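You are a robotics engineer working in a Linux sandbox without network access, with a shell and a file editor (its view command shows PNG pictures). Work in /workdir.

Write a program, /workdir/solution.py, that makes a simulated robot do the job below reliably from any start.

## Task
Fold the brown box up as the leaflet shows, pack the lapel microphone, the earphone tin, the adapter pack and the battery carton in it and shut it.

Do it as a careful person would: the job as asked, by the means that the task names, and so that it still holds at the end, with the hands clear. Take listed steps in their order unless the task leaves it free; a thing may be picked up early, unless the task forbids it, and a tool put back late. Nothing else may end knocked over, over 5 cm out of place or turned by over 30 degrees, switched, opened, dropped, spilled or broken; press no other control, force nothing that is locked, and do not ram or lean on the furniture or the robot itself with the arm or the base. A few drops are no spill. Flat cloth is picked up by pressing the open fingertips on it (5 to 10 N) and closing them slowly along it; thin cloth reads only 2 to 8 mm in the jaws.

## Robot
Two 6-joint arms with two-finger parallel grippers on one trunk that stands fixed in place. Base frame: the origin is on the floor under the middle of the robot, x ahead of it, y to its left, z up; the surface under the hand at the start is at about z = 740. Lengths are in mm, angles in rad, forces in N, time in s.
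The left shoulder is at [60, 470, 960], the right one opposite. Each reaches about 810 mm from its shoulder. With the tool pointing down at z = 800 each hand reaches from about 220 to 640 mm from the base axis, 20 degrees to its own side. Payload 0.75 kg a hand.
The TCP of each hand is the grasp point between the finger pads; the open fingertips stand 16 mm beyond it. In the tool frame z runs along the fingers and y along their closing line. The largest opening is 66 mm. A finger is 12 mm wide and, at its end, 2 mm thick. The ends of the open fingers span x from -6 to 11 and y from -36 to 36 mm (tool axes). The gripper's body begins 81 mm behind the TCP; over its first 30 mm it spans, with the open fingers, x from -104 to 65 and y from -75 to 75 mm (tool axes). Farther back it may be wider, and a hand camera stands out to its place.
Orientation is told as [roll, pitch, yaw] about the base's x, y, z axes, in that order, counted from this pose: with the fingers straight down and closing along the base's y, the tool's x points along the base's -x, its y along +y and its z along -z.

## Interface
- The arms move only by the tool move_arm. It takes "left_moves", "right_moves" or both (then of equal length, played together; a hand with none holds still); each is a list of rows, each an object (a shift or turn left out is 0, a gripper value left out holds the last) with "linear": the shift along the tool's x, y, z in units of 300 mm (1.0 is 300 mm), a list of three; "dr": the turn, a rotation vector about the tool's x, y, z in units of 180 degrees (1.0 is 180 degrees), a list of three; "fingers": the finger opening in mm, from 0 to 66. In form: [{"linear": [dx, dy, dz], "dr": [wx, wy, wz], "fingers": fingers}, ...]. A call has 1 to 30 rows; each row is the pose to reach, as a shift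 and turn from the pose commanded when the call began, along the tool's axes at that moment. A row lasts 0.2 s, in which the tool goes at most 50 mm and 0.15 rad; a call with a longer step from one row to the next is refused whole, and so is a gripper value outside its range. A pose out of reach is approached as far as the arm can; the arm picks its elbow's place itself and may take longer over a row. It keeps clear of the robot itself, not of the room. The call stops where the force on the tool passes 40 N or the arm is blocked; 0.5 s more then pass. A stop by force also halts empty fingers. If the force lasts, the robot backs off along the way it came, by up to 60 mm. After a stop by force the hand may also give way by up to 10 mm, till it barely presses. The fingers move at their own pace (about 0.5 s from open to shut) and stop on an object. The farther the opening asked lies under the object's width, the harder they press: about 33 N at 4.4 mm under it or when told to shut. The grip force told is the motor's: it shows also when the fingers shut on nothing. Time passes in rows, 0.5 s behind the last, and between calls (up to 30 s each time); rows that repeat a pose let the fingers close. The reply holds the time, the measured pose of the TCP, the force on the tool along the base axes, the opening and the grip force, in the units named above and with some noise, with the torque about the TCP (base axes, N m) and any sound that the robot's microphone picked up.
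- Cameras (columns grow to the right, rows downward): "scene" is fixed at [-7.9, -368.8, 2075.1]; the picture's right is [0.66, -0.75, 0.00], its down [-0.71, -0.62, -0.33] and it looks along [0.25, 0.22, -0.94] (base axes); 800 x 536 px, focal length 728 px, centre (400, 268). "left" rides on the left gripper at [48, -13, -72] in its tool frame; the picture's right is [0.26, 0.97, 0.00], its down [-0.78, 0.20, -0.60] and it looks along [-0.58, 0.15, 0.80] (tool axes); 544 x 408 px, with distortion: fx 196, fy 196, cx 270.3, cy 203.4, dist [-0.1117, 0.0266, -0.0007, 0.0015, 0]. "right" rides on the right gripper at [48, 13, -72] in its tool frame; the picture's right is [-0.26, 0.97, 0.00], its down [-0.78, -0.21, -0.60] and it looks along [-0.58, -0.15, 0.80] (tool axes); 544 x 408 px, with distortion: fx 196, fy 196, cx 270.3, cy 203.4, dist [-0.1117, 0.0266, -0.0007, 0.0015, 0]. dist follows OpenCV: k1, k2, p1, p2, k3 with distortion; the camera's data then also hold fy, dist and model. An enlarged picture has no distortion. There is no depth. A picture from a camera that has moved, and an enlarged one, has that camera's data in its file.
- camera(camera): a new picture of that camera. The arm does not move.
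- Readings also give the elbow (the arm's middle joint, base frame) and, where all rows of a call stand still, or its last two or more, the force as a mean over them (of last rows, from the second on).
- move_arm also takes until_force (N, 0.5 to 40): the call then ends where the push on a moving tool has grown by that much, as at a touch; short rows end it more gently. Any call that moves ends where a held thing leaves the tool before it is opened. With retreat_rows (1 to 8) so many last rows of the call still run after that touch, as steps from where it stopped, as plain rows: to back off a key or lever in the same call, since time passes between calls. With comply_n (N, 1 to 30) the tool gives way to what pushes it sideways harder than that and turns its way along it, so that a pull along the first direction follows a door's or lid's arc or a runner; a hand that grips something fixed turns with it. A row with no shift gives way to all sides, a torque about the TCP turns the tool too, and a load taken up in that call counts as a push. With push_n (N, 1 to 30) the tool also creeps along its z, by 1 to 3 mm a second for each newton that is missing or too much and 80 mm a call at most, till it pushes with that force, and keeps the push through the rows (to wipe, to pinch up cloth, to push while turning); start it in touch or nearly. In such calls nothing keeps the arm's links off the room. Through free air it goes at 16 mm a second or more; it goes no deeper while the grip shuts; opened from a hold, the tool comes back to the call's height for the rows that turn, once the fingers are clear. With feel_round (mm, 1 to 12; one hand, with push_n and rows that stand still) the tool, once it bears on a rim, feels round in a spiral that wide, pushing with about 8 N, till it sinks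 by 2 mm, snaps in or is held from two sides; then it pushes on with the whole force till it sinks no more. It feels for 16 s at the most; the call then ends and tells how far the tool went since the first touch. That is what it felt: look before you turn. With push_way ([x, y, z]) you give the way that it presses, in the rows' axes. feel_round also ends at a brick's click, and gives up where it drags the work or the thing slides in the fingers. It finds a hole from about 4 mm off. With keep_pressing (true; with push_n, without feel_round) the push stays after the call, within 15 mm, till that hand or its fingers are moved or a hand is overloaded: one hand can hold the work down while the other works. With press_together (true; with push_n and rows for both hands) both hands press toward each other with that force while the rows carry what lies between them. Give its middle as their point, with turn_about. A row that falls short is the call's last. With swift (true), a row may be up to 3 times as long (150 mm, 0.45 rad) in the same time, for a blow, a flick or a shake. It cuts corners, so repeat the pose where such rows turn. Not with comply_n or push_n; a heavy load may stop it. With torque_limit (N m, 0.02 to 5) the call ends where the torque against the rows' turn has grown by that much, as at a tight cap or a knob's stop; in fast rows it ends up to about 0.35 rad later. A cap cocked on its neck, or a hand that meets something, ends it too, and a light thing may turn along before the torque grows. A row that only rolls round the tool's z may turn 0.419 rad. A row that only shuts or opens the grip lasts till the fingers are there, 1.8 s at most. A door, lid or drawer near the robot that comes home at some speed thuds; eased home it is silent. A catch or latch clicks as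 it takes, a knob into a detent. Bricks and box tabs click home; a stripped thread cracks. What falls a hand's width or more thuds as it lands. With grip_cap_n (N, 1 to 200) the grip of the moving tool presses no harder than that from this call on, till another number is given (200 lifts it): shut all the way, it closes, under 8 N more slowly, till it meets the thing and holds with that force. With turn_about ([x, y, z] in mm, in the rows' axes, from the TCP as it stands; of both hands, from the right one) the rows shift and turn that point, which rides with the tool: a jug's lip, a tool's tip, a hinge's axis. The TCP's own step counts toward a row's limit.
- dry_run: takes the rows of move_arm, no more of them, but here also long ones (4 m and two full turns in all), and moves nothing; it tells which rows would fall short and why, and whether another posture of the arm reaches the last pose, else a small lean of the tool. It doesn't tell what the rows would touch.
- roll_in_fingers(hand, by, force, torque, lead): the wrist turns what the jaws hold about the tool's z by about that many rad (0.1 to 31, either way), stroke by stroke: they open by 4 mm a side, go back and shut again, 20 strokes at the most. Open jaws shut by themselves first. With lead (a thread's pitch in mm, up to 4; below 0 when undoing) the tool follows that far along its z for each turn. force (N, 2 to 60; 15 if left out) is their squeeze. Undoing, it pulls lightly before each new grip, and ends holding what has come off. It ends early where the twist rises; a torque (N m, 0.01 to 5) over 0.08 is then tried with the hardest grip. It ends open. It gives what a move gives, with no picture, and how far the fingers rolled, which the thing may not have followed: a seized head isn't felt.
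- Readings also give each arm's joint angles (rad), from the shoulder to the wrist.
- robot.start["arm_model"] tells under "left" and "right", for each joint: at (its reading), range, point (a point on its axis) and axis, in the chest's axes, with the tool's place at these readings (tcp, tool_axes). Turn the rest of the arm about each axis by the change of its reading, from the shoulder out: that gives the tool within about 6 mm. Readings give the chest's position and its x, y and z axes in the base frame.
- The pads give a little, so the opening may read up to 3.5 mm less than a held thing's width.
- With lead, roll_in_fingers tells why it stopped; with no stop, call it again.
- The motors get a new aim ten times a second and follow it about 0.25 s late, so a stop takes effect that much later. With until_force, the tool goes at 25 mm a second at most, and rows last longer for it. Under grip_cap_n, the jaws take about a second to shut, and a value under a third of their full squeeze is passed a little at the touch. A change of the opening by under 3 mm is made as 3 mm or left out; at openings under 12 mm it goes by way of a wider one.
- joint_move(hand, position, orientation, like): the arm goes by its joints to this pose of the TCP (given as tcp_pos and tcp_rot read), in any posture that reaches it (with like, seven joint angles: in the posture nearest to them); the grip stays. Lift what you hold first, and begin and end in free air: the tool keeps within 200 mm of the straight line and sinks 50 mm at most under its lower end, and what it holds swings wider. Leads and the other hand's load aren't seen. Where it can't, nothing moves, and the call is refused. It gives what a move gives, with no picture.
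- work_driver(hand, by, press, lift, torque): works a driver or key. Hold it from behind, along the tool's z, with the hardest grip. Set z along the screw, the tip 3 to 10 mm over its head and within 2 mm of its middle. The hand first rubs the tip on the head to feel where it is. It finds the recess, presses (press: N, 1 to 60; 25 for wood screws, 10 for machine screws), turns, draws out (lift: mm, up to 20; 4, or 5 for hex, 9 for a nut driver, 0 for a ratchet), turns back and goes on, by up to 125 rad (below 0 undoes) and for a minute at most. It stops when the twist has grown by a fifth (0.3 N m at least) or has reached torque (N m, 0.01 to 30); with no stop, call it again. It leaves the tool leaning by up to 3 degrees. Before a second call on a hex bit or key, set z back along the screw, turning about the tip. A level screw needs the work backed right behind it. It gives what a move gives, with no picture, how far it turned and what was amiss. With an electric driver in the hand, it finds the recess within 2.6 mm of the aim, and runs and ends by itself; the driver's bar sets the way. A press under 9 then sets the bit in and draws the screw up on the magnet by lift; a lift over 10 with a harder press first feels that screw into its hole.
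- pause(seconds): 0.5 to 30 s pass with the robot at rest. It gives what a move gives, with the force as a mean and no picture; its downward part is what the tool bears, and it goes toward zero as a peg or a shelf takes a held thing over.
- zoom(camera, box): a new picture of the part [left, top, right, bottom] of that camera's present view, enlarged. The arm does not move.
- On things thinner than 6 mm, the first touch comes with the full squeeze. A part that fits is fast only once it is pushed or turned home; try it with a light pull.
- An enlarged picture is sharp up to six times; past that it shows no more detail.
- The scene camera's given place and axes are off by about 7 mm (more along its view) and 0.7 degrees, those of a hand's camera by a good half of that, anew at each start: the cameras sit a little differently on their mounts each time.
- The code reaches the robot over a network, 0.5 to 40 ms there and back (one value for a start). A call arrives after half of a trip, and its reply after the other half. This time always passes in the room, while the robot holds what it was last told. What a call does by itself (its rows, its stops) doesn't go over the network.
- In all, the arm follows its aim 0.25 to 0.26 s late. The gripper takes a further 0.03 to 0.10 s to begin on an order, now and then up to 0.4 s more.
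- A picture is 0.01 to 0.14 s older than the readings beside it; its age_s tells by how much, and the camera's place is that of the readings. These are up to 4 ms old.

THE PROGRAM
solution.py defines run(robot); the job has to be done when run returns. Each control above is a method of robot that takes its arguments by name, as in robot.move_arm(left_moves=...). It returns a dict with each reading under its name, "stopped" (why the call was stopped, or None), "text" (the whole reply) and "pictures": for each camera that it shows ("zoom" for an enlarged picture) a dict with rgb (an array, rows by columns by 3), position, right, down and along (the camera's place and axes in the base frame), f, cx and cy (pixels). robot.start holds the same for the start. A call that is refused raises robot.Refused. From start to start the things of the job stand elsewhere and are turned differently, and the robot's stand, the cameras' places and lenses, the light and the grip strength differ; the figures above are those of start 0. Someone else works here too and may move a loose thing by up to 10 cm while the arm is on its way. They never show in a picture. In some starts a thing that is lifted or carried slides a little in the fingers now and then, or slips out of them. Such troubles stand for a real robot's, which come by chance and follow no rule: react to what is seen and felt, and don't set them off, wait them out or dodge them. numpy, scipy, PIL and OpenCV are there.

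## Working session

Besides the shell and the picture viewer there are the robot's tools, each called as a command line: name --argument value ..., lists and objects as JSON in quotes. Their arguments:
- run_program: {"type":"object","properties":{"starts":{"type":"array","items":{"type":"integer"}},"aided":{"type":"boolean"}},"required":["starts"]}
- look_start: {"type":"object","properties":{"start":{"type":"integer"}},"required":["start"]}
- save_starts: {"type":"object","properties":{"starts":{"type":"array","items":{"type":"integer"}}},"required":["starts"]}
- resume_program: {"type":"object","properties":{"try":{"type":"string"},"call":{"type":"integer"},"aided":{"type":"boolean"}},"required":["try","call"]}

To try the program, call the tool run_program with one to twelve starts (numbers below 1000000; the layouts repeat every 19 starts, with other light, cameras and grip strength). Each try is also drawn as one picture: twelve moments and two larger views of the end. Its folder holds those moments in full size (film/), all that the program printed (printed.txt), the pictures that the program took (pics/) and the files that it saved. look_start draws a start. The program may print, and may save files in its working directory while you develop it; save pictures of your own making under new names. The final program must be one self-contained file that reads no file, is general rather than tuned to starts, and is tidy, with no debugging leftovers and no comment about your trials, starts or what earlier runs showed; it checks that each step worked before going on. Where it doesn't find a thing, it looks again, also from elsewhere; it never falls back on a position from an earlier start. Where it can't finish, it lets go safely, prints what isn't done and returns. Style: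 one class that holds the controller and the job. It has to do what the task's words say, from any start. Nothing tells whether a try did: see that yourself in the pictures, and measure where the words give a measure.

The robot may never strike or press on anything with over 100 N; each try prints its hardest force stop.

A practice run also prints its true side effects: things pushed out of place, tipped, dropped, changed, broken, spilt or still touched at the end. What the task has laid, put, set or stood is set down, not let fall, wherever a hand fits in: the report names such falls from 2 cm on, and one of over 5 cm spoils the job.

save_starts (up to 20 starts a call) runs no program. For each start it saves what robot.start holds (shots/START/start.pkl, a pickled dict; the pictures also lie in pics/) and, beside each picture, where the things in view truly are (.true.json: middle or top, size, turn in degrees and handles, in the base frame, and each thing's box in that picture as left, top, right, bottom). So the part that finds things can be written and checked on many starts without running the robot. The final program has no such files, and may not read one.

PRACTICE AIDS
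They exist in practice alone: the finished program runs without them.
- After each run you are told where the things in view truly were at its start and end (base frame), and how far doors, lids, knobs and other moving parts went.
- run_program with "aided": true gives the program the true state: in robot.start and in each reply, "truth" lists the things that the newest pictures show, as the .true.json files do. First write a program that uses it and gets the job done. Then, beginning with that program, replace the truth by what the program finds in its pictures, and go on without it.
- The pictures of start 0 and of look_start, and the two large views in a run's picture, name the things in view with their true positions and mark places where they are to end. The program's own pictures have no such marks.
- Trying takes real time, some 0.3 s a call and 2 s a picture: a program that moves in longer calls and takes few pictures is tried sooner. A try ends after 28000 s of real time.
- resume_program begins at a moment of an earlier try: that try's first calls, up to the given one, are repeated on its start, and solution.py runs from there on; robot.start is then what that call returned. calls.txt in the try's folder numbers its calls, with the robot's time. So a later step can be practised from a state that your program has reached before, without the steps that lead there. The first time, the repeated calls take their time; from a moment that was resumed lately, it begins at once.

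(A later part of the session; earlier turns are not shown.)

```bash
cd /workdir && cat src/d_fold.py; cat src/dev.py; cat e22.py e23.py rs.sh mk.sh; cat mock2.py
```

```text
    # -------- holding the blank

    def crease(self, panel, along=0.0):
        """A crease's frame in the room, as the panel it hangs on stands now."""
        return self.box @ folded(self.angle)[PANELS[panel][0]] @ crease_of(panel) @ shift([0, along, 0])

    def room(self, tip):
        """How far a hand's body is from the table, the robot's stand and the leaflet, which leans back."""
        x, y, z = carry(tip, HAND).T
        foot, slope = self.leaflet
        return min((z - TABLE).min(), np.maximum(x - STAND[0], z - STAND[1]).min(), (foot + slope * y + 0.55 * (z - TABLE) - x).min())

    def easiest(self, hand, plan, choices):
        """The first choice for which the arm goes comfortably and clear through all the plan's poses."""
        margins = []
        for choice in choices:
            margins.append(min(min(ease(hand, T), self.room(T) - 10) for T in plan(choice)))
            if margins[-1] >= 0:
                break
        print("  easiest", hand, choices[int(np.argmax(margins))], np.round(max(margins), 1))
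        return choices[int(np.argmax(margins))]

    def on_card(self, x, y, lean, heading, roll=0, z=CARD):
        """Pose with the lowest corner of the shut fingertips at a place of the box frame."""
        R = aim(lean, heading, heading + roll)
        return self.box @ pose(R, [x, y, z]) @ shift([HALF_TIP, 2, 0] * np.clip(10 * R[2], -1, 1))

    def press(self, force, **tips):
        """Sets shut fingertips down on the card and presses it on the table."""
        self.swing(fingers={h: 0 for h in tips}, **{h: shift([0, 0, 110]) @ T for h, T in tips.items()})
        self.check_box()
        self.glide(**{h: shift([0, 0, 10]) @ T for h, T in tips.items()})
        self.glide(speed=25, **tips)
        self.lean_on(**{h: [0, 0, -force] for h in tips})
        self.check_box()

    def hold(self, hand, x, y, lean, heading, roll=0, force=12):
        """One hand holds the box down while the other works."""
        def plan(style):
            return [shift([0, 0, z]) @ self.on_card(x, y, *style, roll) for z in (0, 110)]

        styles = [(lean + more, heading - turn * np.sign(heading)) for more in (0, 2, 4, 6) for turn in (0, 8)]
        self.press(force, **{hand: plan(self.easiest(hand, plan, styles))[0]})
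        self.holder = hand

    def lift_off(self, *hands):
        self.holder = None
        self.lean_on(**{h: [0, 0, 0] for h in hands})
        self.glide(**{h: shift([0, 0, 110]) @ self.target(h) for h in hands})

    def let_go(self, *hands):
        """Lifts hands off the box, once the others are out of the way, and parks them."""
        for other in set(HANDS) - set(hands):
            self.park(other)
        self.lift_off(*hands)
        self.park()

    def park(self, *hands):
        self.swing(**{h: PARKED[h] for h in hands or HANDS})

    def slide(self, goal, weight):
        """Slides the box to a pose with one hand on its lid and one on its floor, each pressing with
        `weight` N. It goes in short steps, as a fingertip that falls behind wedges itself on the table."""
        motion, tips = goal @ inv(self.box), {}
        for hand, x, y, heading, roll in [("left", 0, 250, -120, 0), ("right", -30, -10, 75, 180)]:
            def plan(lean):
                return [shift([0, 0, z]) @ M @ self.on_card(x, y, lean, heading, roll) for M in (np.eye(4), motion) for z in (0, 110)]

            tips[hand] = plan(self.easiest(hand, plan, range(12, 40, 3)))[0]
        self.press(weight, **tips)
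        tips = {h: shift((self.tip(h) - T)[:3, 3] * [1, 1, 0]) @ T for h, T in tips.items()}
        ways = {h: (motion @ T - T)[:3, 3] for h, T in tips.items()}
        self.lean_on(**{h: weight * (0.6 * way / (np.linalg.norm(way) + 2) - [0, 0, 1]) for h, way in ways.items()})
        for f in np.linspace(0, 1, int(max(map(np.linalg.norm, ways.values())) / 12) + 2)[1:]:
            self.glide(speed=40, **{h: blend(self.box, goal, f) @ inv(self.box) @ T for h, T in tips.items()})
            self.note("left", f"slid {self.push['left'].round()}"), self.note("right", f"slid {self.push['right'].round()}")
            for _ in range(1 if f < 1 else 3):
                if max(np.linalg.norm((self.tip(h) - self.target(h))[:2, 3]) for h in HANDS) > 3:
                    self.lean_on(**{h: [*self.firmer(h, weight + 8, [1, 1, 0])[:2], -weight] for h in HANDS})
        self.box = goal
        self.let_go(*HANDS)

    # -------- folding

    def jaws(self, frame, side, tilt, skew):
        """Tool axes with the jaws across a crease: `side` (1 or -1) says which finger is the outer
        one, `tilt` leans the fingers toward the free edge and `skew` along the crease (degrees)."""
        upright = np.column_stack([[0, side, 0], [side, 0, 0], [0, 0, -1]])
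        return frame[:3, :3] @ ry(-np.radians(tilt)) @ rx(np.radians(skew)) @ upright

    def finger_at(self, frame, side, tilt, skew, out, up, offset):
        """Pose with the lower corner of a fingertip, `offset` mm outward of the jaws' middle, at a
        place across a crease."""
        R = self.jaws(frame, side, tilt, skew)
        return pose(R, carry(frame, [out, 0, up])) @ shift([np.sign(R[2, 0]) * HALF_TIP * min(abs(skew) / 3, 1), -side * offset, 0])

    def astride(self, frame, side, skew, inner, outer):
        """Pose and opening with the inner and the outer fingertip at places (out, up) across a crease."""
        out, up = np.subtract(outer, inner)
        opening = np.hypot(out, up)
        return self.finger_at(frame, side, np.degrees(np.arctan2(up, out)), skew, *inner, -opening / 2), opening

    def prise(self, hand, frame, width, squeeze, upto=37, back=12.5, inward=5, clinch=0):
        """Raises a flat panel: one fingertip presses behind the crease, the other grips the panel's
        edge, and the hand rolls over the first; `clinch` is a harder squeeze for the end. Tells
        whether the edge stayed in the jaws."""
        def rolled(angle, style):
            side, first, last = style
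            a = np.radians(angle)
            edge = (width * np.cos(a), width * np.sin(a) - CARD / 2 + 0.3) if angle else (66 - back, -CARD / 2 + 0.3)
            return self.astride(frame, side, first + (last - first) * angle / upto, (-back, CARD / 2), edge)[0]

        skews = range(-40, 41, 10)
        styles = sorted(((side, a, b) for side in (1, -1) for a in skews for b in skews),
                        key=lambda k: 2 * abs(k[1]) + abs(k[1] - k[2]) + 8 * self.turned_in(hand, rolled(0, (k[0], 0, 0))))
        style = self.easiest(hand, lambda k: [shift([0, 0, 70]) @ rolled(0, k)] + [rolled(a, k) for a in np.linspace(0, upto, 6)], styles)
        start, poses = rolled(0, style), [rolled(a, style) for a in np.arange(upto, 0, -4)[::-1]]
        toward_shoulder = frame[:2, 0] @ unit(start[:2, 3] - SHOULDER[hand][:2]) > 0.3     # such a roll takes weight off the fingertip
        self.swing(fingers={hand: 66}, **{hand: shift([0, 0, 70]) @ start})
        self.glide(**{hand: shift([0, 0, 9]) @ start})
        self.glide(speed=15, **{hand: shift([0, 0, 3]) @ start})
        self.settle(hand)
        self.glide(speed=15, **{hand: start})
        self.lean_on(**{hand: [0, 0, -12]})
        self.grip(hand, width - 14, squeeze)
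        self.lean_on(**{hand: [0, 0, -16] - inward * frame[:3, 0]})
        self.note(hand, f"shut {self.reply[hand + '_wrist_force']}", frame)
        self.glide(speed=30, push={hand: [self.push[hand] - [0, 0, 6 * toward_shoulder]] * (len(poses) - 1) + [self.push[hand]]}, **{hand: poses})
        self.note(hand, f"rolled {self.reply[hand + '_wrist_force']}", frame)
        if clinch:
            self.grip(hand, width - 14, clinch)
            self.note(hand, "clinched", frame)
        self.wait(7)
        opening = self.reply[hand + "_gripper_width"]
        self.send({hand: [self.wanted[hand]] * 2}, {hand: min(opening + 7, 66)}, {hand: [[0, 0, -5], [0, 0, 0]]})
        self.note(hand, "open", frame)
        self.glide(**{hand: shift([0, 0, 80]) @ self.target(hand)})
        self.grip(hand, 66)
        return opening > width - 12

    def turned_in(self, hand, tip):
        """How much a hand's small camera faces away from its own shoulder, from -1 to 1."""
        return tip[:3, 0] @ unit(tip[:3, 3] - SHOULDER[hand])

    def standing(self, panel, angles):
        """A panel's frame in the room (as its crease's, but turned with it) if some folds were at these angles."""
        return self.box @ folded({**self.angle, **angles})[panel] @ crease_of(panel)

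    def behind(self, panel, angles, R, finger, out, along):
        """Where the tip of a finger (1 or -1) is when it lies `out` and `along` from a panel's
        crease and the finger touches the panel's outside; R holds the tool's axes."""
        frame = self.standing(panel, angles)
        points = (FINGER * [1, finger, 1]) @ R.T @ frame[:3, :3] + [out, along, 0]
        corners = carry(inv(crease_of(panel)), [(x, y, 0) for x, y in PANELS[panel][3]])
        over = (points[:, 0] <= corners[:, 0].max()) & (points[:, 1] >= corners[:, 1].min()) & (points[:, 1] <= corners[:, 1].max())
        return carry(frame, [out, along, -CARD / 2 - points[over, 2].max(initial=0)])

    def wait(self, seconds):
        self.take(self.robot.pause(seconds=seconds))

    def under(self, crease, panel, angles, R, finger, overlap):
        """Where the tip of a finger (1 or -1) is when it touches a raised panel from outside,
        `overlap` mm from the free edge; R holds the tool's axes."""
        root, _, edge = face = carry(inv(crease) @ self.standing(panel, angles), [[f * width_of(panel), 0, -CARD / 2] for f in (0, 0.5, 1)])
        points = (FINGER * [1, finger, 1]) @ R.T @ crease[:3, :3]
        low = max(edge[2] - overlap * (1 if edge[0] > root[0] else unit(edge - root)[2]), 1.0)
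        up = low - points[:, 2].min()
        points = points[up + points[:, 2] < max(edge[2], low) + 1.5]
        return carry(crease, [(np.interp(up + points[:, 2], face[:, 2], face[:, 0]) - points[:, 0]).max(), 0, up])

    def hook(self, hand, crease, panel, stages, styles, seconds, force=11):
        """Gets the outer fingertip under a raised panel's edge, takes the panel through stages of
        fold angles, holds it at the last and lets it come back."""
        gap = carry(inv(crease) @ self.standing(panel, stages[0]), [width_of(panel), 0, -CARD / 2])[2]

        def hooked(stage, style):
            side, first, skew = style
            R = self.jaws(crease, side, np.interp(sum(stage.values()), [30, 90], [first, -15]), skew)
            overlap = np.interp(sum(stage.values()), [30, 65], [min(gap - 1, 16), 16])
            return pose(R, self.under(crease, panel, stage, R, side, overlap)) @ shift([0, -33 * side, 0])

        def path(style):
            poses = [hooked(stage, style) for stage in stages]
            beside = shift(9 * crease[:3, 0]) @ poses[0]
            bite = [shift(-d * crease[:3, 0]) @ T for d, T in zip((2, 2.5, 2), poses)]
            return [shift([0, 0, 80]) @ beside, beside] + bite + poses[3:]

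        above, beside, *poses = path(self.easiest(hand, path, styles))
        self.swing(fingers={hand: 66}, **{hand: above})
        self.glide(**{hand: shift([0, 0, 5]) @ beside})
        self.glide(speed=15, **{hand: beside})
        self.settle(hand, tries=2)
        self.note(hand, "beside", crease)
        self.frame = crease
        self.follow(hand, poses)
        self.insist(hand, force, 2.0, 5)
        self.wait(seconds)
        self.note(hand, "held", crease)
        back = [T for T, stage in zip(poses, stages) if sum(stage.values()) > 0.45 * sum(stages[-1].values())][::-1]
        self.glide(speed=60, push={hand: [0, 0, 0]}, **{hand: back + [shift(8 * crease[:3, 0]) @ back[-1]]})
        self.note(hand, "back", crease)
        self.glide(**{hand: shift([0, 0, 80]) @ self.target(hand)})

    def fold_over(self, panel, along, upto, styles):
        """Takes a raised panel so far over that it comes back to the angle wanted."""
        start = self.angle[panel] if self.angle[panel] > 36 else 13.0
        stages = [{panel: a} for a in (start, start + 10, *np.arange(upto, start + 18, -16)[::-1])]
        self.hook("left", self.crease(panel, along), panel, stages, styles, 8, 22)
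        self.angle[panel] = 0.63 * (upto - 9)

    def fold_ear(self, end, which, upto=146):
        """Sweeps an ear in with the outer fingertip, then takes it on with the inner one and
        squeezes it toward its side."""
        panel, side, hand = f"{end} {which} ear", end + " side", "right" if which == "front" else "left"
        wall, start, outer = self.standing(side, {}), self.angle[panel], ENDS[end] * -MIRROR[hand]
        up = np.sign(self.crease(panel)[2, 1])
        outward, away = self.crease(side)[:3, 0], self.crease(panel)[:3, 0]

        def sweeping(angle, style):
            """Low at first and rising, or the side would lean in and the ear dig into the card under it."""
            R = self.jaws(self.crease(side), outer, *style)
            height = max(-15, 44 * np.sin(np.radians(style[0])) - 16) + np.interp(angle, [0, 50], [0, 9])
            return pose(R, self.behind(panel, {panel: angle}, R, outer, 42, up * height)) @ shift([0, -22 * outer, 0])

        def squeezing(angle, style):
            """The hand's pose and opening."""
            R = self.jaws(self.crease(side), outer, *style)
            inner = self.behind(panel, {panel: angle}, R, -outer, 40, -7 * up)
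            to_wall = (inner - self.behind(side, {}, R, outer, 22, 0)) @ wall[:3, 2] / -(outer * R[:, 1] @ wall[:3, 2])
            opening = np.clip(to_wall + np.interp(angle, [100, 125], [14, 0]), 0, 66)
            return pose(R, inner) @ shift([0, outer * opening / 2, 0]), opening

        styles = [(tilt, -outer * skew) for tilt in (0, 6, 12, 18, 24, 30) for skew in (28, 34, 40)]
        first = self.easiest(hand, lambda k: [shift([0, 0, 70] + 16 * outward) @ sweeping(start, k), sweeping(45, k), sweeping(100, k)], styles)
        second = self.easiest(hand, lambda k: [squeezing(a, k)[0] for a in (35, 90, upto)], styles)
        beside = shift(16 * outward) @ sweeping(start, first)
        self.swing(fingers={hand: 44}, **{hand: shift([0, 0, 70]) @ beside})
        self.glide(**{hand: beside})
        self.settle(hand)
        self.note(hand, "behind")
        self.glide(speed=40, **{hand: [sweeping(a, first) for a in np.linspace(start, 50, 7)]})
        self.note(hand, "50")
        self.glide(speed=40, **{hand: [sweeping(a, first) for a in np.linspace(60, 100, 5)]})
        self.note(hand, "swept")
        self.check_box()
        again, opening = squeezing(35, second)
        self.glide(**{hand: [shift(35 * away) @ sweeping(60, first)]})
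        self.glide(fingers={hand: opening}, **{hand: [shift(25 * away) @ again, again]})
        self.note(hand, "again")
        poses, openings = zip(*[squeezing(a, second) for a in np.linspace(40, upto, 12)])
        self.glide(speed=40, fingers={hand: openings}, **{hand: list(poses)})
< truncated lines 252-291 >
...side})
        self.glide(**{hand: shift([0, 0, 5]) @ beside})
        self.glide(speed=15, **{hand: beside})
        self.frame = crease
        if flat:
            beside = shift([0, 0, self.feel_table(hand) + 2]) @ beside
            self.glide(speed=15, push={hand: [0, 0, 0]}, **{hand: [shift([0, 0, 4]) @ beside, beside]})
            self.settle(hand, tries=3)
            self.note(hand, "beside", crease)
            self.follow(hand, [shift([0, 0, z] - inward * crease[:3, 0]) @ beside for inward, z in ((7, 0), (14, 0), (16, 5), (23, 10))])
        self.follow(hand, poses[:len(rising)])
        for T in poses[len(rising):]:
            self.follow(hand, [T], limit=22)
            self.insist(hand, 22, 4.0)
        self.wait(6)
        self.note(hand, "held", crease)
        self.glide(speed=60, push={hand: [0, 0, 0]}, **{hand: [shift([0, 0, 15] + 15 * crease[:3, 0]) @ poses[-1], shift([0, 0, 25] + 70 * crease[:3, 0]) @ poses[-1]]})
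        self.note(hand, "back", crease)
        self.angle.update(zip(FRONT, (51, 43, 13)))

    def roll_front_wall(self):
        """One fingertip rolls the inner wall over the ears while the other backs the front wall.
        An inner wall that is curled already has to clear the ears first."""
        hand, crease = "right", self.crease("front wall", -50)

        def outside(panel, angles, out):
            return carry(inv(crease) @ self.standing(panel, angles), [out, 0, -CARD / 2])[::2]

        def rolling(front, top, inner, style):
            """The hand's pose and opening. With no angle for the inner wall it keeps off that."""
            side, skew = style
            R, angles = self.jaws(crease, side, -38, skew), dict(zip(FRONT, (front, top, inner or 0)))
            if inner is None:
                return pose(R, self.behind("front wall", angles, R, side, 32, -50)) @ shift([0, -side * 33, 0]), 66
            if top + inner < 90 or front <= 70:
                return pose(R, self.behind("inner wall", angles, R, -side, 33, -50)) @ shift([0, side * 25, 0]), 50
            return self.astride(crease, side, skew, outside("inner wall", angles, np.interp(top + inner, [90, 180], [35, 31])),
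                                outside("front wall", angles, np.interp(top + inner, [90, 180], [30, 18])))

        rest = np.array([self.angle[p] for p in FRONT])
        if rest[0] > 78:
            stages = [(90, 90, 40)]
        elif rest[1:].sum() > 88:
            stages = [(a, 0, None) for a in (48, 60, 70, 80, 89)] + [(89, 60, 45), (89, 65, 55), (89, 78, 62), (89, 88, 75)]
        else:
            stages = [rest] + [np.maximum(rest, stage) for stage in ROLL if sum(stage) > rest.sum() + 8]
        style = self.easiest(hand, lambda k: [rolling(*stage, k)[0] for stage in stages], self.either_way(hand, crease, (10, 5, 0, 15, -10, 20, -20)))
        poses, openings = zip(*[rolling(*stage, style) for stage in stages])
        aside = crease[:3, 0] * (0.65 if rest[0] > 78 else 1)
        self.swing(fingers={hand: openings[0]}, **{hand: shift(32 * aside + [0, 0, 45]) @ poses[0]})
        self.glide(**{hand: shift(12 * aside) @ poses[0]})
        self.note(hand, "before", crease)
        self.frame = crease
        self.follow(hand, poses, openings)
        self.seat_tabs(hand, crease, style[0])

    def seat_tabs(self, hand, crease, side):
        """The jaws squeeze the rolled wall just above the floor, where alone its tabs don't jam on
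        their way to the slots; the inner finger then draws them down."""
        low, openings = zip(*[self.astride(crease, side, 18, (-w, 4), (1.4, 4)) for w in (27, 20, 14, 8)])
        self.glide(speed=30, fingers={hand: 28}, push={hand: [0, 0, 0]}, **{hand: shift([0, 0, 18]) @ low[0]})
        for _ in range(3):
            self.follow(hand, low[:1], openings[:1])
            self.insist(hand, 11, 1.5)
            self.follow(hand, low[1:], openings[1:])
            self.grip(hand, 0)
            self.note(hand, "shut", crease)
            for lift in (4, 8, 11):
                if self.reply[hand + "_gripper_width"] > 9.5:
                    self.glide(speed=15, **{hand: shift([0, 0, lift]) @ low[-1]})
                    self.note(hand, f"up {lift}", crease)
            for tilt in (0, 6, 12):
                if "click" not in self.sounds:
                    self.glide(speed=15, **{hand: shift([0, 0, -2]) @ self.finger_at(crease, side, tilt, 18, -3.3, 4, 0)})
                    self.note(hand, f"down {tilt}", crease)
            self.wait(3)
            self.note(hand, "held", crease)
            self.glide(speed=40, fingers={hand: 28}, push={hand: [0, 0, 0]}, **{hand: shift([0, 0, 4]) @ low[1]})
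            self.note(hand, "open", crease)
            if "click" in self.sounds:
                break
        self.angle.update({p: LOCKED[p] for p in FRONT})
        self.glide(fingers={hand: 44}, **{hand: shift([0, 0, 90]) @ low[1]})

import pickle, os
from PIL import Image
np.set_printoptions(precision=2, suppress=True, linewidth=220)
LOG=[]; OWNER=[]; KNOWN={}; SHOWN={}
class Counting:
    def __init__(s, robot, n=0): s._r=robot; s.n=n; s.start=robot.start; s.Refused=robot.Refused
    def __getattr__(s, name):
        f=getattr(s._r,name)
        def call(**kw):
            s.n+=1; r=f(**kw); s.last=r; KNOWN.update(true_angles(r))
            for l in r.get('text','').split('\n'):
                if any(w in l.lower() for w in ('sound','click','thud','heard','crack')): print('SOUND',s.n,l,[k for k in r if 'sound' in k or 'hear' in k])
            if name=='move_arm' and OWNER: LOG.append((s.n,{h:OWNER[0].command[h].copy() for h in HANDS},{k:v for k,v in r.items() if k not in('text','pictures')}))
            return r
        return call
def save(b, tag, quiet=False):
    d={k:v for k,v in b.__dict__.items() if k!='robot'}; d['reply']={k:v for k,v in b.reply.items() if k!='pictures'}
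    d['KNOWN']=dict(KNOWN); d.pop('note',None)
    pickle.dump((b.robot.n,d),open(f'state_{b.robot.n}.pkl','wb')); quiet or print('== saved',tag,'call',b.robot.n,'t',b.reply['t'])
def begin(robot, state=None):
    if state is None: OWNER.append(BoxPacker(Counting(robot))); return OWNER[0]
    n,d=pickle.load(open('/workdir/runs/'+state,'rb')); b=BoxPacker.__new__(BoxPacker); b.holder=b.frame=None; b.trim={h:np.zeros(3) for h in HANDS}; b.push={h:np.zeros(3) for h in HANDS}; b.angle={p:0.0 for p in PANELS if p!='floor'}; KNOWN.update(d.pop('KNOWN',{})); b.__dict__.update(d); b.robot=Counting(robot,n); OWNER.append(b); return b
def angles(r):
    return {short(t['name']):t['now'] for t in r.get('truth',[]) if 'now' in t and abs(t['now'])>0.5}
def boxtruth(r):
    return [(t['centre'],t['yaw'],t['tilt']) for t in r.get('truth',[]) if t['name']=='brown box']
def show(b,h,tag=''):
    T=inv(b.box)@b.tip(h); W=inv(b.box)@b.target(h)
    print(tag,h[0],'tip',T[:3,3].round(1),'err',(T[:3,3]-W[:3,3]).round(1),'F',b.reply[h+'_wrist_force'],angles(b.robot.last),boxtruth(b.robot.last))
def hsnap(b,h,tag):
    pic,q=b.look(h); Image.fromarray(pic['rgb']).save(f's_{b.robot.n:03d}_{tag}.png'); print('  hsnap',b.robot.n,tag,angles(b.robot.last))

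PIV={'left side':(-96.5,0),'left back ear':(-121.9,88.3),'back wall':(0,91.6),'left front ear':(-121.9,-88.3),'front wall':(0,-91.6),'left lid wing':(-92,227.3),'right lid wing':(92,227.3),'wall top':(0,-140.5),'lid':(0,140.5),'inner wall':(0,-147.4),'right side':(96.5,0),'right front ear':(121.9,-88.3),'right back ear':(121.9,88.3),'lid flap':(0,314)}
def true_box(r):
    T={t['name']:t for t in r['truth']}; A=[(0,0)]; Q=[T['brown box']['centre'][:2]]
    for k,v in PIV.items():
        t=T.get('brown box '+k)
        if t and abs(t['pivot'][2]-741.5)<1.6 and abs(np.hypot(*np.subtract(t['pivot'][:2],Q[0]))-np.hypot(*v))<2: A.append(v); Q.append(t['pivot'][:2])
    A=np.array(A,float); Q=np.array(Q,float); a=A-A.mean(0); q=Q-Q.mean(0)
    th=np.arctan2((a[:,0]*q[:,1]-a[:,1]*q[:,0]).sum(),(a*q).sum()) if len(A)>2 else np.radians(T['brown box']['yaw'])
    return pose(rz(th),np.r_[Q.mean(0)-rz(th)[:2,:2]@A.mean(0),TABLE])

def short(n): return n[10:].replace('left','near').replace('right','far').replace('lid wing','wing').replace('lid flap','flap')
def live(b): return bool(getattr(b.robot,'last',{}).get('truth')) and any(t['name']=='brown box' for t in b.robot.last['truth'])
def true_angles(r): return {short(t['name']):t['now'] for t in r.get('truth',[]) if 'now' in t and t['name'].startswith('brown box')}
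def note(b,h,tag,frame=None):
    if mocked(b): return
    B=b.C@true_box(b.robot.last) if live(b) and hasattr(b,'C') else b.box
    F=B if frame is None else B@inv(b.box)@frame; w=b.reply[h+'_gripper_width']; T=inv(F)@b.tip(h); e=(inv(F)@b.tip(h)-inv(F)@b.target(h))[:3,3]
    D=inv(b.box)@B; a={k:v for k,v in KNOWN.items() if abs(v-SHOWN.get(k,b.angle[k]))>0.9}; SHOWN.update(a); tilt=[t['tilt'] for t in b.robot.last.get('truth',[]) if t['name']=='brown box']
    tips=sorted([carry(T,[0,s*w/2,0]).round().astype(int).tolist() for s in ((1,-1) if w>4 else (0,))])
    nprint(f"  [{b.robot.n}] {h[0]} {tag}",*tips,'e',e.round().astype(int),'w%.0f g%.0f'%(w,b.reply[h+'_grip_force']),a,'box',D[:2,3].round().astype(int),round(np.degrees(yaw_of(D)),1),*([f'tilt {tilt[0]}'] if tilt and tilt[0] else []),*[l for l in b.reply['text'].split('\n') if 'sound' in l.lower() or 'click' in l.lower()])
BoxPacker.sounds=''; BoxPacker.carrying=False; BoxPacker.note=note; BoxPacker.frame=None
import builtins, sys
if os.getcwd()!='/workdir':
    _out=open('out.txt','w')
    _notes=open('notes.txt','w')
    def nprint(*a,**k): builtins.print(*a,**k,file=_notes,flush=True)
    def print(*a,**k): builtins.print(*a,**k,file=_out,flush=True); nprint(*a,**k)
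else: nprint=print
def stop_note(b):
    r=b.reply; why=r['stopped'] or [l for l in r['text'].split('\n') if 'reach' in l]
    if 'left the tool' in str(why): nprint('  slip',b.robot.n); return
    print('STOP',b.robot.n,str(why)[:170],*[(h,np.degrees(b.read_joints(h)).round().astype(int).tolist(),r[h+'_wrist_force'],carry(inv(b.box),b.tip(h)[:3,3]).round().tolist()) for h in HANDS])
BoxPacker.stop_note=stop_note

def mocked(b): return isinstance(b.robot._r,tuple(globals().get('MOCKS',())))
def step_note(b,step):
    f=getattr(step,'func',step); b.tag='_'.join([f.__name__]+[getattr(a,'__name__',str(a)).replace(' ','_') for a in getattr(step,'args',())])
    save(b,'',quiet=True); print('STEP',b.tag,b.robot.n)
def see_note(b,pic,camera,guesses,wrong,box,angle):
    d=dict(pic=pic,camera=camera,before=b.box.copy(),guesses=guesses,box=box,angle=angle,joints={h:b.read_joints(h)+b.zero[h] for h in HANDS},lines=(b.table_edge,b.leaflet),locked=b.locked); err=''
    if 'truth' in b.robot.start:
        r=b.robot.last if live(b) else b.robot.camera(camera='scene')
        if live(b):
            B=true_box(r)
            if not hasattr(b,'C'): b.C=box@inv(B)
            D=inv(b.C@B)@box; d['true']=(b.C@B,dict(KNOWN))
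            err={k:round(v) for k,v in KNOWN.items() if abs(v-angle[k])>4}
            if apart(D,np.eye(4))[0]>2.5: err['xy']=D[:2,3].round().tolist()
    n=f'{b.robot.n:03d}_{b.tag}'; pickle.dump(d,open(f'w_{n}.pkl','wb')); Image.fromarray(pic['rgb']).save(f's_{n}.png')
    print('SEE',b.robot.n,b.tag,box[:2,3].round(),round(np.degrees(yaw_of(box)),1),{k:round(float(v),1) for k,v in angle.items() if abs(v)>0.6},'|',f'misfit {wrong:.2f}' if wrong>0.015 else '',f'TRUE {err}' if err else '')
def check_note(b,pic,box):
    d,a=apart(box,b.box)
    if d>5 or a>0.04: print('  check',b.robot.n,round(d),round(np.degrees(a),1)); Image.fromarray(pic['rgb']).save(f's_{b.robot.n:03d}_check.png')
def find_note(b,name,pic,camera,found):
    T=[t for t in b.robot.last.get('truth',[]) if t['name']==name]
    pickle.dump(dict(pic=pic,camera=camera,name=name,truth=T,C=getattr(b,'C',None),box=b.box),open(f'f_{b.robot.n:03d}.pkl','wb')); Image.fromarray(pic['rgb']).save(f's_{b.robot.n:03d}_find.png')
    print('  find',b.robot.n,name,'hand' if 'dist' in pic else 'scene',*([round(found[0],2),(inv(b.box)@found[1])[:2,3].round(),round(np.degrees(yaw_of(inv(b.box)@found[1])))] if found else [None]),*[('TRUE',carry(inv(b.box)@b.C,t['centre']).round().tolist(),t['tilt']) for t in T if t['tilt']>2 or not found or np.linalg.norm(carry(b.C,t['centre'])-found[1][:3,3])>5])
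BoxPacker.tag='flat'
for f in (step_note,see_note,check_note,find_note): setattr(BoxPacker,f.__name__,f)
def fail_note(b):
    import traceback; print('FAILED',b.robot.n,traceback.format_exc()[-700:])
BoxPacker.fail_note=fail_note
def run(robot):
    b=begin(robot,STATE)
    try:
        b.fold_back_wall(); save(b,'wall'); b.fold_rims(); save(b,'rims')
    except GiveUp as e: print('GIVEUP',e)
def run(robot):
    b=begin(robot,STATE)
    def n2(h,tag,frame=None):
        if tag in ('beside','held') and b.robot.n<545:
            Image.fromarray(b.look_down(b.box_corners(),20)['rgb']).save(f's_{b.robot.n}_z.png'); hsnap(b,'left',tag)
        note(b,h,tag,frame)
    b.note=n2
    try: b.fold_rims(); save(b,'rims')
    except GiveUp as e: print('GIVEUP',e)
#!/bin/bash
# rs.sh eN.py RUN CALL : build for a resume
cd /workdir; d=$(basename $(ls -d runs/$2* | head -1)); (echo "STATE='$d/state_$3.pkl'"; cat $1) > tmp/e_resume.py; ./mk.sh tmp/e_resume.py; echo $d
#!/bin/bash
cd /workdir; cat src/[a-c]_*.py $(ls src/[d-g]_*.py 2>/dev/null) src/dev.py $1 > solution.py; cat src/[a-c]_*.py $(ls src/[d-g]_*.py 2>/dev/null) src/dev.py > lib.py; python3 -m py_compile solution.py
"""lid steps in the mock: python3 mock2.py x foot [y yaw back]"""
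from srch import *
import sys
x,foot=float(sys.argv[1]),float(sys.argv[2]); y,yaw,back=[float(v) for v in (sys.argv[3:6] or (-55,0,39))]; draw=sys.argv[6:]
BoxPacker.check_box=lambda b:None
A={**LOCKED,'near back ear':87,'far back ear':87}
b,m=mk('045_start14/state_553.pkl',pose(rz(np.radians(yaw)),[x,y,740]),A); m.foot=foot; b.leaflet=(foot,0); b.zero={h:np.zeros(6) for h in HANDS}; b.park()
BoxPacker.wait=lambda b,s:None
ims=[]
def do(name,f,after={}):
    m.trace=[]
    with contextlib.redirect_stdout(io.StringIO()) as o:
        try: f()
        except (GiveUp,Upset) as e: print('easiest GIVEUP',e,'-99'); b.holder=None; b.park()
    if any(d in name for d in draw):
        for k,cmd,w,A,B in m.trace[len(m.trace)//10::len(m.trace)//10][:8]:
            ims.append(render(A,{h:(inv(B)@cmd[h],w[h]) for h in HANDS},centre=(0,170,130),scale=0.6,title=f'{name} {k}'))
    m.trace=m.trace[::2]; b.angle.update(after)
    m.report(name+' '+' '.join(l.strip()[8:].replace(' ','').replace('np.int64','') for l in o.getvalue().split('\n') if 'easiest' in l),12)
do('tip',b.raise_lid,{'back wall':16}); do('back wall',b.raise_back_wall,{'back wall':back})
for e in ('far','near'):
    do('twist '+e,lambda:b.fold_wing(e),{e+' wing':70}); do('squeeze '+e,lambda:b.fold_wing(e),{e+' wing':95})
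do('flap',b.fold_flap,{'flap':57})
if ims: Image.fromarray(np.vstack([np.hstack(ims[i:i+4]) for i in range(0,len(ims),4)])).save('tmp/a.png')
```

```bash
cd /workdir && sed -n 250,295p src/d_fold.py; sed -n 1,110p src/b_blank.py; cat mock.py srch.py
```

```text
        poses, openings = zip(*[squeezing(a, second) for a in np.linspace(40, upto, 12)])
        self.glide(speed=40, fingers={hand: openings}, **{hand: list(poses)})
        self.note(hand, f"squeezed {openings[-1]:.1f}")
        self.wait(10)
        self.note(hand, "held")
        poses, openings = zip(*[squeezing(a, second) for a in np.linspace(upto - 12, 65, 6)])
        self.glide(speed=60, fingers={hand: openings}, **{hand: list(poses)})
        self.note(hand, "back")
        self.glide(**{hand: shift([0, 0, 70]) @ self.target(hand)})
        self.angle[panel] = 86.0

    def either_way(self, hand, frame, skews):
        """Ways to set the jaws across a crease, first those with the small camera toward the shoulder."""
        sides = sorted((1, -1), key=lambda side: self.turned_in(hand, pose(self.jaws(frame, side, 0, 0), frame[:3, 3])))
        return [(side, skew) for skew in skews for side in sides]

    def feel_table(self, hand):
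        """Lets the fingertips sink on the table just under them. Gives how much higher than their aim they stay."""
        self.lean_on(**{hand: [0, 0, -10]})
        self.note(hand, "table", self.frame)
        return self.tip(hand)[2, 3] - self.target(hand)[2, 3]

    def raise_front_wall(self):
        """Takes the front wall up against the ears by its raised edge, then pushes on close above
        the wall top, so that the crease under that gives and not the one over it."""
        hand, crease, flat = "right", self.crease("front wall", -40), self.angle["front wall"] < 12
        rest = np.array([0, 1, 5] if flat else [self.angle[p] for p in FRONT])
        rising = [] if flat else [(rest, 24)]
        rising += [([a, rest[1] + b, rest[2] + b], out) for a, b, out in
                   [(10, 4, 35), (22, 6, 31), (42, 6, 24), (66, 6, 20), (90, 6, 18)] if a > rest[0] + 1]
        bending = [((90, top, 22), out) for top, out in [(20, 18), (40, 17), (60, 15), (80, 12)]]

        def pushing(stage, out, style):
            side, tilt, skew = style
            R = self.jaws(crease, side, tilt, skew)
            return pose(R, self.behind("inner wall", dict(zip(FRONT, stage)), R, side, out, -40)) @ shift([0, -33 * side, 0])

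        styles = [(side, tilt, skew) for tilt in (-40, -34) for side, skew in self.either_way(hand, crease, (0, 10, -10, 20))]
        style = self.easiest(hand, lambda k: [pushing(*stage, k) for stage in rising + bending], styles)
        poses = [pushing(*stage, style) for stage in rising + bending]
        beside = self.finger_at(crease, *style, 113, 4, 33) if flat else shift(24 * crease[:3, 0]) @ poses[0]
        self.swing(fingers={hand: 66}, **{hand: shift([0, 0, 60]) @ beside})
        self.glide(**{hand: shift([0, 0, 5]) @ beside})
        self.glide(speed=15, **{hand: beside})
        self.frame = crease
        if flat:
# ---------------------------------------------------------------- the blank
# Box frame: origin on the table under the middle of the floor panel, x across the blank and away
# from the robot, y along it toward the lid, z up.

TABLE = 740.0
CARD = 2.8
HALF_OUTLINE = [(76, 355.5), (87.7, 314.8), (93, 314.8), (93, 308), (133.3, 292.2), (133.3, 192.4),
                (122.5, 171.6), (109, 155.3), (99.5, 149.5), (93, 147.6), (93, 141.7), (97, 141.7), (97, 89),
                (100, 89), (100, 145.2), (134.4, 145.2), (143.8, 126), (143.8, 88.8), (145.6, 88.8),
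                (145.6, -88.6), (143.8, -88.6), (143.8, -127.2), (134, -147.2), (100, -147.2), (100, -141),
                (94.2, -141), (90.8, -193.3), (70, -193.3), (69, -196.3), (37.5, -196.3), (36.5, -193.3)]
OUTLINE = np.array(HALF_OUTLINE + [(-x, y) for x, y in HALF_OUTLINE[::-1]])


def mirrored(half):
    return half + [(-x, y) for x, y in half[::-1]]


# Each panel: the panel it hangs on, a point of its crease, the way from there to its free edge
# (degrees from +x) and its corners, all as they lie in the flat blank.
PANELS = {
    "floor": (None, (0, 0), 0, mirrored([(96.5, 91.6), (96.5, -91.6)])),
    "front wall": ("floor", (0, -91.6), -90, mirrored([(98, -91.6), (98, -140.5)])),
    "wall top": ("front wall", (0, -140.5), -90, mirrored([(94.2, -140.5), (94, -147.4)])),
    "inner wall": ("wall top", (0, -147.4), -90, mirrored([(94, -147.4), (90.8, -193.3)])),
    "back wall": ("floor", (0, 91.6), 90, mirrored([(97, 140.5), (97, 91.6)])),
    "lid": ("back wall", (0, 140.5), 90, mirrored([(92.5, 314), (92.5, 140.5)])),
    "flap": ("lid", (0, 314), 90, mirrored([(76, 355.5), (88, 314)])),
}
ENDS = {"near": -1, "far": 1}
for end, s in ENDS.items():
    for name, parent, crease, way, corners in [
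            ("side", "floor", (96.5, 0), 90 - 90 * s, [(145.6, 88.6), (145.6, -88.6), (96.5, -88.6), (96.5, 88.6)]),
            ("front ear", end + " side", (122, -88.3), -90, [(143.8, -88.3), (143.8, -127.2), (134, -147.2), (100, -147.2), (100, -88.3)]),
            ("back ear", end + " side", (122, 88.3), 90, [(134.4, 145.2), (143.8, 126), (143.8, 88.3), (100, 88.3), (100, 145.2)]),
            ("wing", "lid", (92, 227), 90 - 90 * s, [(133.3, 292.2), (133.3, 192.4), (122.5, 171.6), (109, 155.3), (99.5, 149.5), (92, 147.6), (92, 308.4)])]:
        PANELS[f"{end} {name}"] = (parent, (s * crease[0], crease[1]), way, [(s * x, y) for x, y in corners[::s]])


@cache
def crease_of(panel):
    """A crease's frame in the flat blank: x toward the free edge, y along the crease, z up."""
    _, point, way, _ = PANELS[panel]
    return pose(rz(np.radians(way)), [*point, CARD / 2])


def width_of(panel):
    """From a panel's crease to its free edge."""
    return carry(inv(crease_of(panel)), [(x, y, 0) for x, y in PANELS[panel][3]])[:, 0].max()


def folded(angles):
    """For each panel, the motion from the flat blank to where these fold angles (degrees) put it."""
    motions = {"floor": np.eye(4)}
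    for panel, (parent, *_) in PANELS.items():
        if parent:
            crease = crease_of(panel)
            motions[panel] = motions[parent] @ crease @ pose(ry(-np.radians(angles[panel])), 0) @ inv(crease)
    return motions


def outline_samples(step=5.0):
    """Points along the flat blank's rim (box frame) with their outward normals."""
    points, normals = [], []
    for a, b in zip(OUTLINE, np.roll(OUTLINE, -1, 0)):
        length = np.linalg.norm(b - a)
        in_slit = a[0] == b[0] and 96 < abs(a[0]) < 101
        if length > 10 and not in_slit:
            t = (b - a) / length
            for f in np.linspace(3, length - 3, max(int(length / step), 2)):
                points.append([*(a + t * f), 0.0])
                normals.append([-t[1], t[0], 0.0])
    return np.array(points), np.array(normals)


# ---------------------------------------------------------------- pictures


def camera_pose(picture):
    u, _, vt = np.linalg.svd(np.column_stack([picture["right"], picture["down"], picture["along"]]))
    return pose(u @ vt, picture["position"])


def project(picture, camera, points):
    d = (points - camera[:3, 3]) @ camera[:3, :3]
    z = np.maximum(d[..., 2], 1e-3)
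    x, y = d[..., 0] / z, d[..., 1] / z
    if "dist" in picture:
        k1, k2, p1, p2, k3 = picture["dist"]
        r = np.minimum(x * x + y * y, 9)
        g = 1 + r * (k1 + r * (k2 + r * k3))
        x, y = x * g + 2 * p1 * x * y + p2 * (r + 2 * x * x), y * g + p1 * (r + 2 * y * y) + 2 * p2 * x * y
    return np.stack([picture["cx"] + picture["f"] * x, picture["cy"] + picture.get("fy", picture["f"]) * y], -1)


def sample(image, pixels):
    return map_coordinates(image, [pixels[..., 1] - 0.5, pixels[..., 0] - 0.5], order=1, mode="nearest")


def from_above(picture, camera, frame, xs, ys):
    """The picture laid on the xy plane of `frame`: row i is xs[i], column j is ys[j]."""
    x, y = np.meshgrid(xs, ys, indexing="ij")
    px = project(picture, camera, carry(frame, np.stack([x, y, 0 * x], -1))).astype(np.float32) - 0.5
    return cv2.remap(picture["rgb"], px[..., 0], px[..., 1], cv2.INTER_LINEAR)


def warmth(rgb):
    """Red against blue, whatever the brightness: about 0.3 on the card and 0 on the table."""
    a = rgb.astype(np.float32)
    return (a[..., 0] - a[..., 2]) / (a[..., 0] + a[..., 2] + 25)
"""offline kinematic stand-in: checks reach, wrist margin and clearances of a script"""
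from lib import *
import lib
from scipy.spatial import ConvexHull
import itertools
def boxv(x,y,z): return np.array(list(itertools.product(x,y,z)),float)
def hand_parts(w,hand):
    P={}
    for s in (1,-1):
        v=np.vstack([boxv((-3,8.4),(0,2),(16,)),boxv((-19,24),(5.5,25.5),(-37,)),boxv((-24,29),(7,28),(-53,)),boxv((-17,22),(7,28),(-75,))])
        P['f%+d'%s]=(v+[0,w/2,0])*[1,s,1]
    P['rail']=boxv((-22,22),(-76,76),(-99,-74)); P['body']=boxv((-28,28),(-30,30),(-200,-99))
    P['d405']=np.vstack([boxv((-104,),(-25,25),(-128,-103)),boxv((-62,),(-25,25),(-146,-118)),boxv((-25,),(-12,12),(-125,-88))])
    c=13*MIRROR[hand]; P['cam']=np.vstack([boxv((38,65),(c-12,c+12),(-93,-68)),boxv((20,),(c-4,c+4),(-95,-88))])
    return P
def dense(v,step=7):
    H=ConvexHull(v); out=[v]
    for s in H.simplices:
        a,b,c=v[s]; n=int(max(np.linalg.norm(b-a),np.linalg.norm(c-a),np.linalg.norm(c-b))/step)+1
        out.append([a+(b-a)*i/n+(c-a)*j/n for i in range(n+1) for j in range(n+1-i)])
    p=np.vstack(out); return p[np.unique((p/(step*0.6)).round(),axis=0,return_index=True)[1]]
_c={}
def cached(w,hand):
    k=(round(w),hand)
    if k not in _c: _c[k]={n:(v,np.unique(ConvexHull(v).equations.round(5),axis=0),np.vstack([v,dense(v)])) for n,v in hand_parts(k[0],hand).items()}
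    return _c[k]
def hand_gap(Tl,wl,Tr,wr):
    best=(1e9,); D=inv(Tl)@Tr
    for n,(v,E,_) in cached(wl,'left').items():
        for m,(_,_,p) in cached(wr,'right').items():
            best=min(best,((carry(D,p)@E[:,:3].T+E[:,3]).max(1).min(),n,m))
    return best
def panel_solids(A):
    F=folded({p:A.get(p,0) for p in PANELS}); return {n:carry(F[n],[(x,y,z) for x,y in PANELS[n][3] for z in (0,2.8)]) for n in PANELS}
_d={}
def flat_dense(n):
    if n not in _d: _d[n]=dense(np.array([(x,y,z) for x,y in PANELS[n][3] for z in (0,2.8)],float),5)
    return _d[n]
def panel_gaps(A,T,w,hand,lim=6,skip=()):
    """T: TCP pose in the box frame"""
    out={}
    for n,F in folded({p:A.get(p,0) for p in PANELS}).items():
        p=carry(inv(T)@F,flat_dense(n)); p=p[(abs(p-[0,0,-90])<[125,95,125]).all(1)]
        if not len(p): continue
        for m,(_,E,_) in cached(w,hand).items():
            if m in skip: continue
            d=(p@E[:,:3].T+E[:,3]).max(1).min()
            if d<lim: out[n+'/'+m]=round(float(d),1)
    return out
def render(A,hands,view=(200,35),size=(420,330),scale=0.85,centre=(0,20,60),title=''):
    az,el=np.radians(view); d=-np.array([np.cos(el)*np.cos(az),np.cos(el)*np.sin(az),np.sin(el)]); r=unit(np.cross(d,[0,0,1])); dn=np.cross(d,r)
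    W,H=size; im=np.full((H,W,3),235,np.uint8); zb=np.full((H,W),1e9)
    S=[(v,(200,150,90)) for v in panel_solids(A).values()]
    for h,(T,w) in hands.items(): S+=[(carry(T,v),(90,110,190) if h=='left' else (190,80,80)) for v in hand_parts(w,h).values()]
    for v,col in S:
        Hh=ConvexHull(v); q=(v-centre)@np.c_[r,dn,d]; q[:,:2]=q[:,:2]*scale+[W/2,H/2]
        for s,e in zip(Hh.simplices,Hh.equations):
            if e[:3]@d>-1e-3: continue
            m=np.zeros((H,W),np.uint8); cv2.fillConvexPoly(m,np.round(q[s,:2]*16).astype(np.int32),1,shift=4); ii,jj=np.nonzero(m)
            co=np.linalg.lstsq(np.c_[q[s,:2],np.ones(3)],q[s,2],rcond=None)[0]; z=np.clip(co[0]*jj+co[1]*ii+co[2],q[s,2].min(),q[s,2].max()); k=z<zb[ii,jj]
            zb[ii[k],jj[k]]=z[k]; im[ii[k],jj[k]]=np.array(col)*(0.55+0.45*abs(e[:3]@unit([0.3,0.5,0.8])))
    cv2.putText(im,title,(4,14),0,0.45,(0,0,0)); return im
class Mock:
    Refused=Exception
    def __init__(s,b):
        s.b=b; s.cmd={h:b.command[h].copy() for h in HANDS}; s.w={h:b.reply[h+'_gripper_width'] for h in HANDS}; s.start=b.reply; s.trace=[]; s.k=0
    def move_arm(s,left_moves=None,right_moves=None,**kw):
        M={h:m for h,m in (('left',left_moves),('right',right_moves)) if m}; c0=dict(s.cmd); s.k+=1
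        for i in range(len(next(iter(M.values())))):
            for h,m in M.items():
                s.cmd[h]=c0[h]@pose(rotmat(np.array(m[i]['dr'])*np.pi),np.array(m[i]['linear'])*300); s.w[h]=m[i].get('fingers',s.w[h])
            s.trace.append((s.k,dict(s.cmd),dict(s.w),dict(s.b.angle),s.b.box.copy()))
        r={'stopped':None,'text':'','t':0}
        for h in HANDS:
            q=inverse(h,s.cmd[h]); r[h+'_joint angles']=np.insert(q,2,0); r[h+'_gripper_width']=s.w[h]; r[h+'_wrist_force']=[0,0,0]; r[h+'_tcp_pos']=s.cmd[h][:3,3]; r[h+'_tcp_rot']=Rotation.from_matrix(s.cmd[h][:3,:3]@DOWN).as_euler('xyz')
        return r
    def pause(s,seconds): return s.b.reply
    def report(s,tag='MOCK',lim=20):
        W={}
        def low(k,v,info):
            if k not in W or v<W[k][0]: W[k]=(round(float(v),1),info)
        for k,cmd,w,A,B in s.trace:
            T={}
            for h in HANDS:
                q=inverse(h,cmd[h]); T[h]=forward(h,q+s.b.zero[h]); low(h+' q5',np.degrees(q[4]),k); low(h+' lim',np.degrees(min((q-JOINT_LOW).min(),(JOINT_HIGH-q).min())),k); low(h+' elbow',np.degrees(q[2])-11.3,k)
                for n,(v,_,_) in cached(w[h],h).items():
                    p=carry(T[h],v)
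                    if n[0]!='f': low(h+' table',p[:,2].min()-TABLE,(k,n))
                    low(h+' easel',((getattr(s,'foot',900)-p[:,0]+0.62*(p[:,2]-TABLE))*0.85).min(),(k,n)); low(h+' stand',np.maximum(p[:,0]-180,p[:,2]-835).min(),(k,n))
            for h in HANDS:
                if np.linalg.norm(T[h][:3,3]-B[:3,3])<420:
                    for key,g in panel_gaps(A,inv(B)@T[h],w[h],h,lim=8,skip=('f+1','f-1')).items(): low(h[0]+' '+key,g,k)
            if apart(T['left'],T['right'])[0]<350: g=hand_gap(T['left'],w['left'],T['right'],w['right']); low('hands',g[0],(k,)+g[1:])
        print(tag,{k:v for k,v in W.items() if v[0]<lim})
if __name__=='__main__':
    import sys
    ns={}; src=open(sys.argv[1]).read(); ns.update(vars(lib)); keep={}
    def mbegin(robot,state=None):
        n,d=pickle.load(open('/workdir/runs/'+state,'rb')); b=BoxPacker.__new__(BoxPacker); b.holder=None; b.trim={h:np.zeros(3) for h in HANDS}; b.push={h:np.zeros(3) for h in HANDS}; b.angle={p:0.0 for p in PANELS if p!='floor'}; b.__dict__.update(d)
        for h in HANDS: b.command[h]=forward(h,b.wanted[h])
        lib.lag=lambda *a:0; lib.JOINT_STIFFNESS[:]=1e12; BoxPacker.firmer=lambda *a,**k:np.zeros(3); keep['m']=Mock(b); b.robot=Counting(keep['m'],n); print('RESUME',state.split('/')[0],n); return b
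    lib.MOCKS=(Mock,)
    nop=lambda *a,**k:None; lib.snap=nop
    ns.update(begin=mbegin,sync=nop,snap=nop,hsnap=nop,save=nop,show=nop); exec(src,ns)
    try: ns['run'](None)
    finally: keep['m'].report()
"""search holder places for an op: srch(state, op, hand, candidates)"""
from mock import *
import io, contextlib
def mk(state,box=None,angle=None):
    n,d=pickle.load(open('/workdir/runs/'+state,'rb')); b=BoxPacker.__new__(BoxPacker); b.holder=None; d.pop('KNOWN',0); b.__dict__.update(d)
    if box is not None: b.box=box
    if angle is not None: b.angle={p:float(angle.get(p,0)) for p in PANELS if p!='floor'}
    for h in HANDS: b.command[h]=forward(h,b.wanted[h])
    lib.lag=lambda *a:0; lib.JOINT_STIFFNESS[:]=1e12; BoxPacker.firmer=lambda *a,**k:np.zeros(3); m=Mock(b); b.robot=Counting(m,n); lib.MOCKS=(Mock,); return b,m
def trace(b,m,op,worker,every=2):
    k=len(m.trace)
    with contextlib.redirect_stdout(io.StringIO()) as f: op(b)
    out=[]
    for _,cmd,w,A,B in m.trace[k::every]:
        T=forward(worker,inverse(worker,cmd[worker])+b.zero[worker])
        if T[2,3]<TABLE+140 and not (out and apart(out[-1][0],T)[0]<6): out.append((T,w[worker]))
    return out,f.getvalue()
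def score(b,holder,place,tr,angles):
    T=b.on_card(*place); e=min(ease(holder,T),ease(holder,shift([0,0,110])@T)); T=T@inv(TIP)
    if e<-3: return -99,e,0
    g=min((hand_gap(T,0,W,w) if holder=='left' else hand_gap(W,w,T,0))[0] for W,w in tr)
    p=min([min(list(panel_gaps(A,inv(b.box)@shift([0,0,9])@T,0,holder,lim=30).items()) and [v for k,v in panel_gaps(A,inv(b.box)@T,0,holder,lim=30).items() if not(k.split('/')[0] in('floor','front wall') and k[-2:] in('+1','-1'))] or [30]) for A in angles])
    return round(g),round(e),round(p)
```

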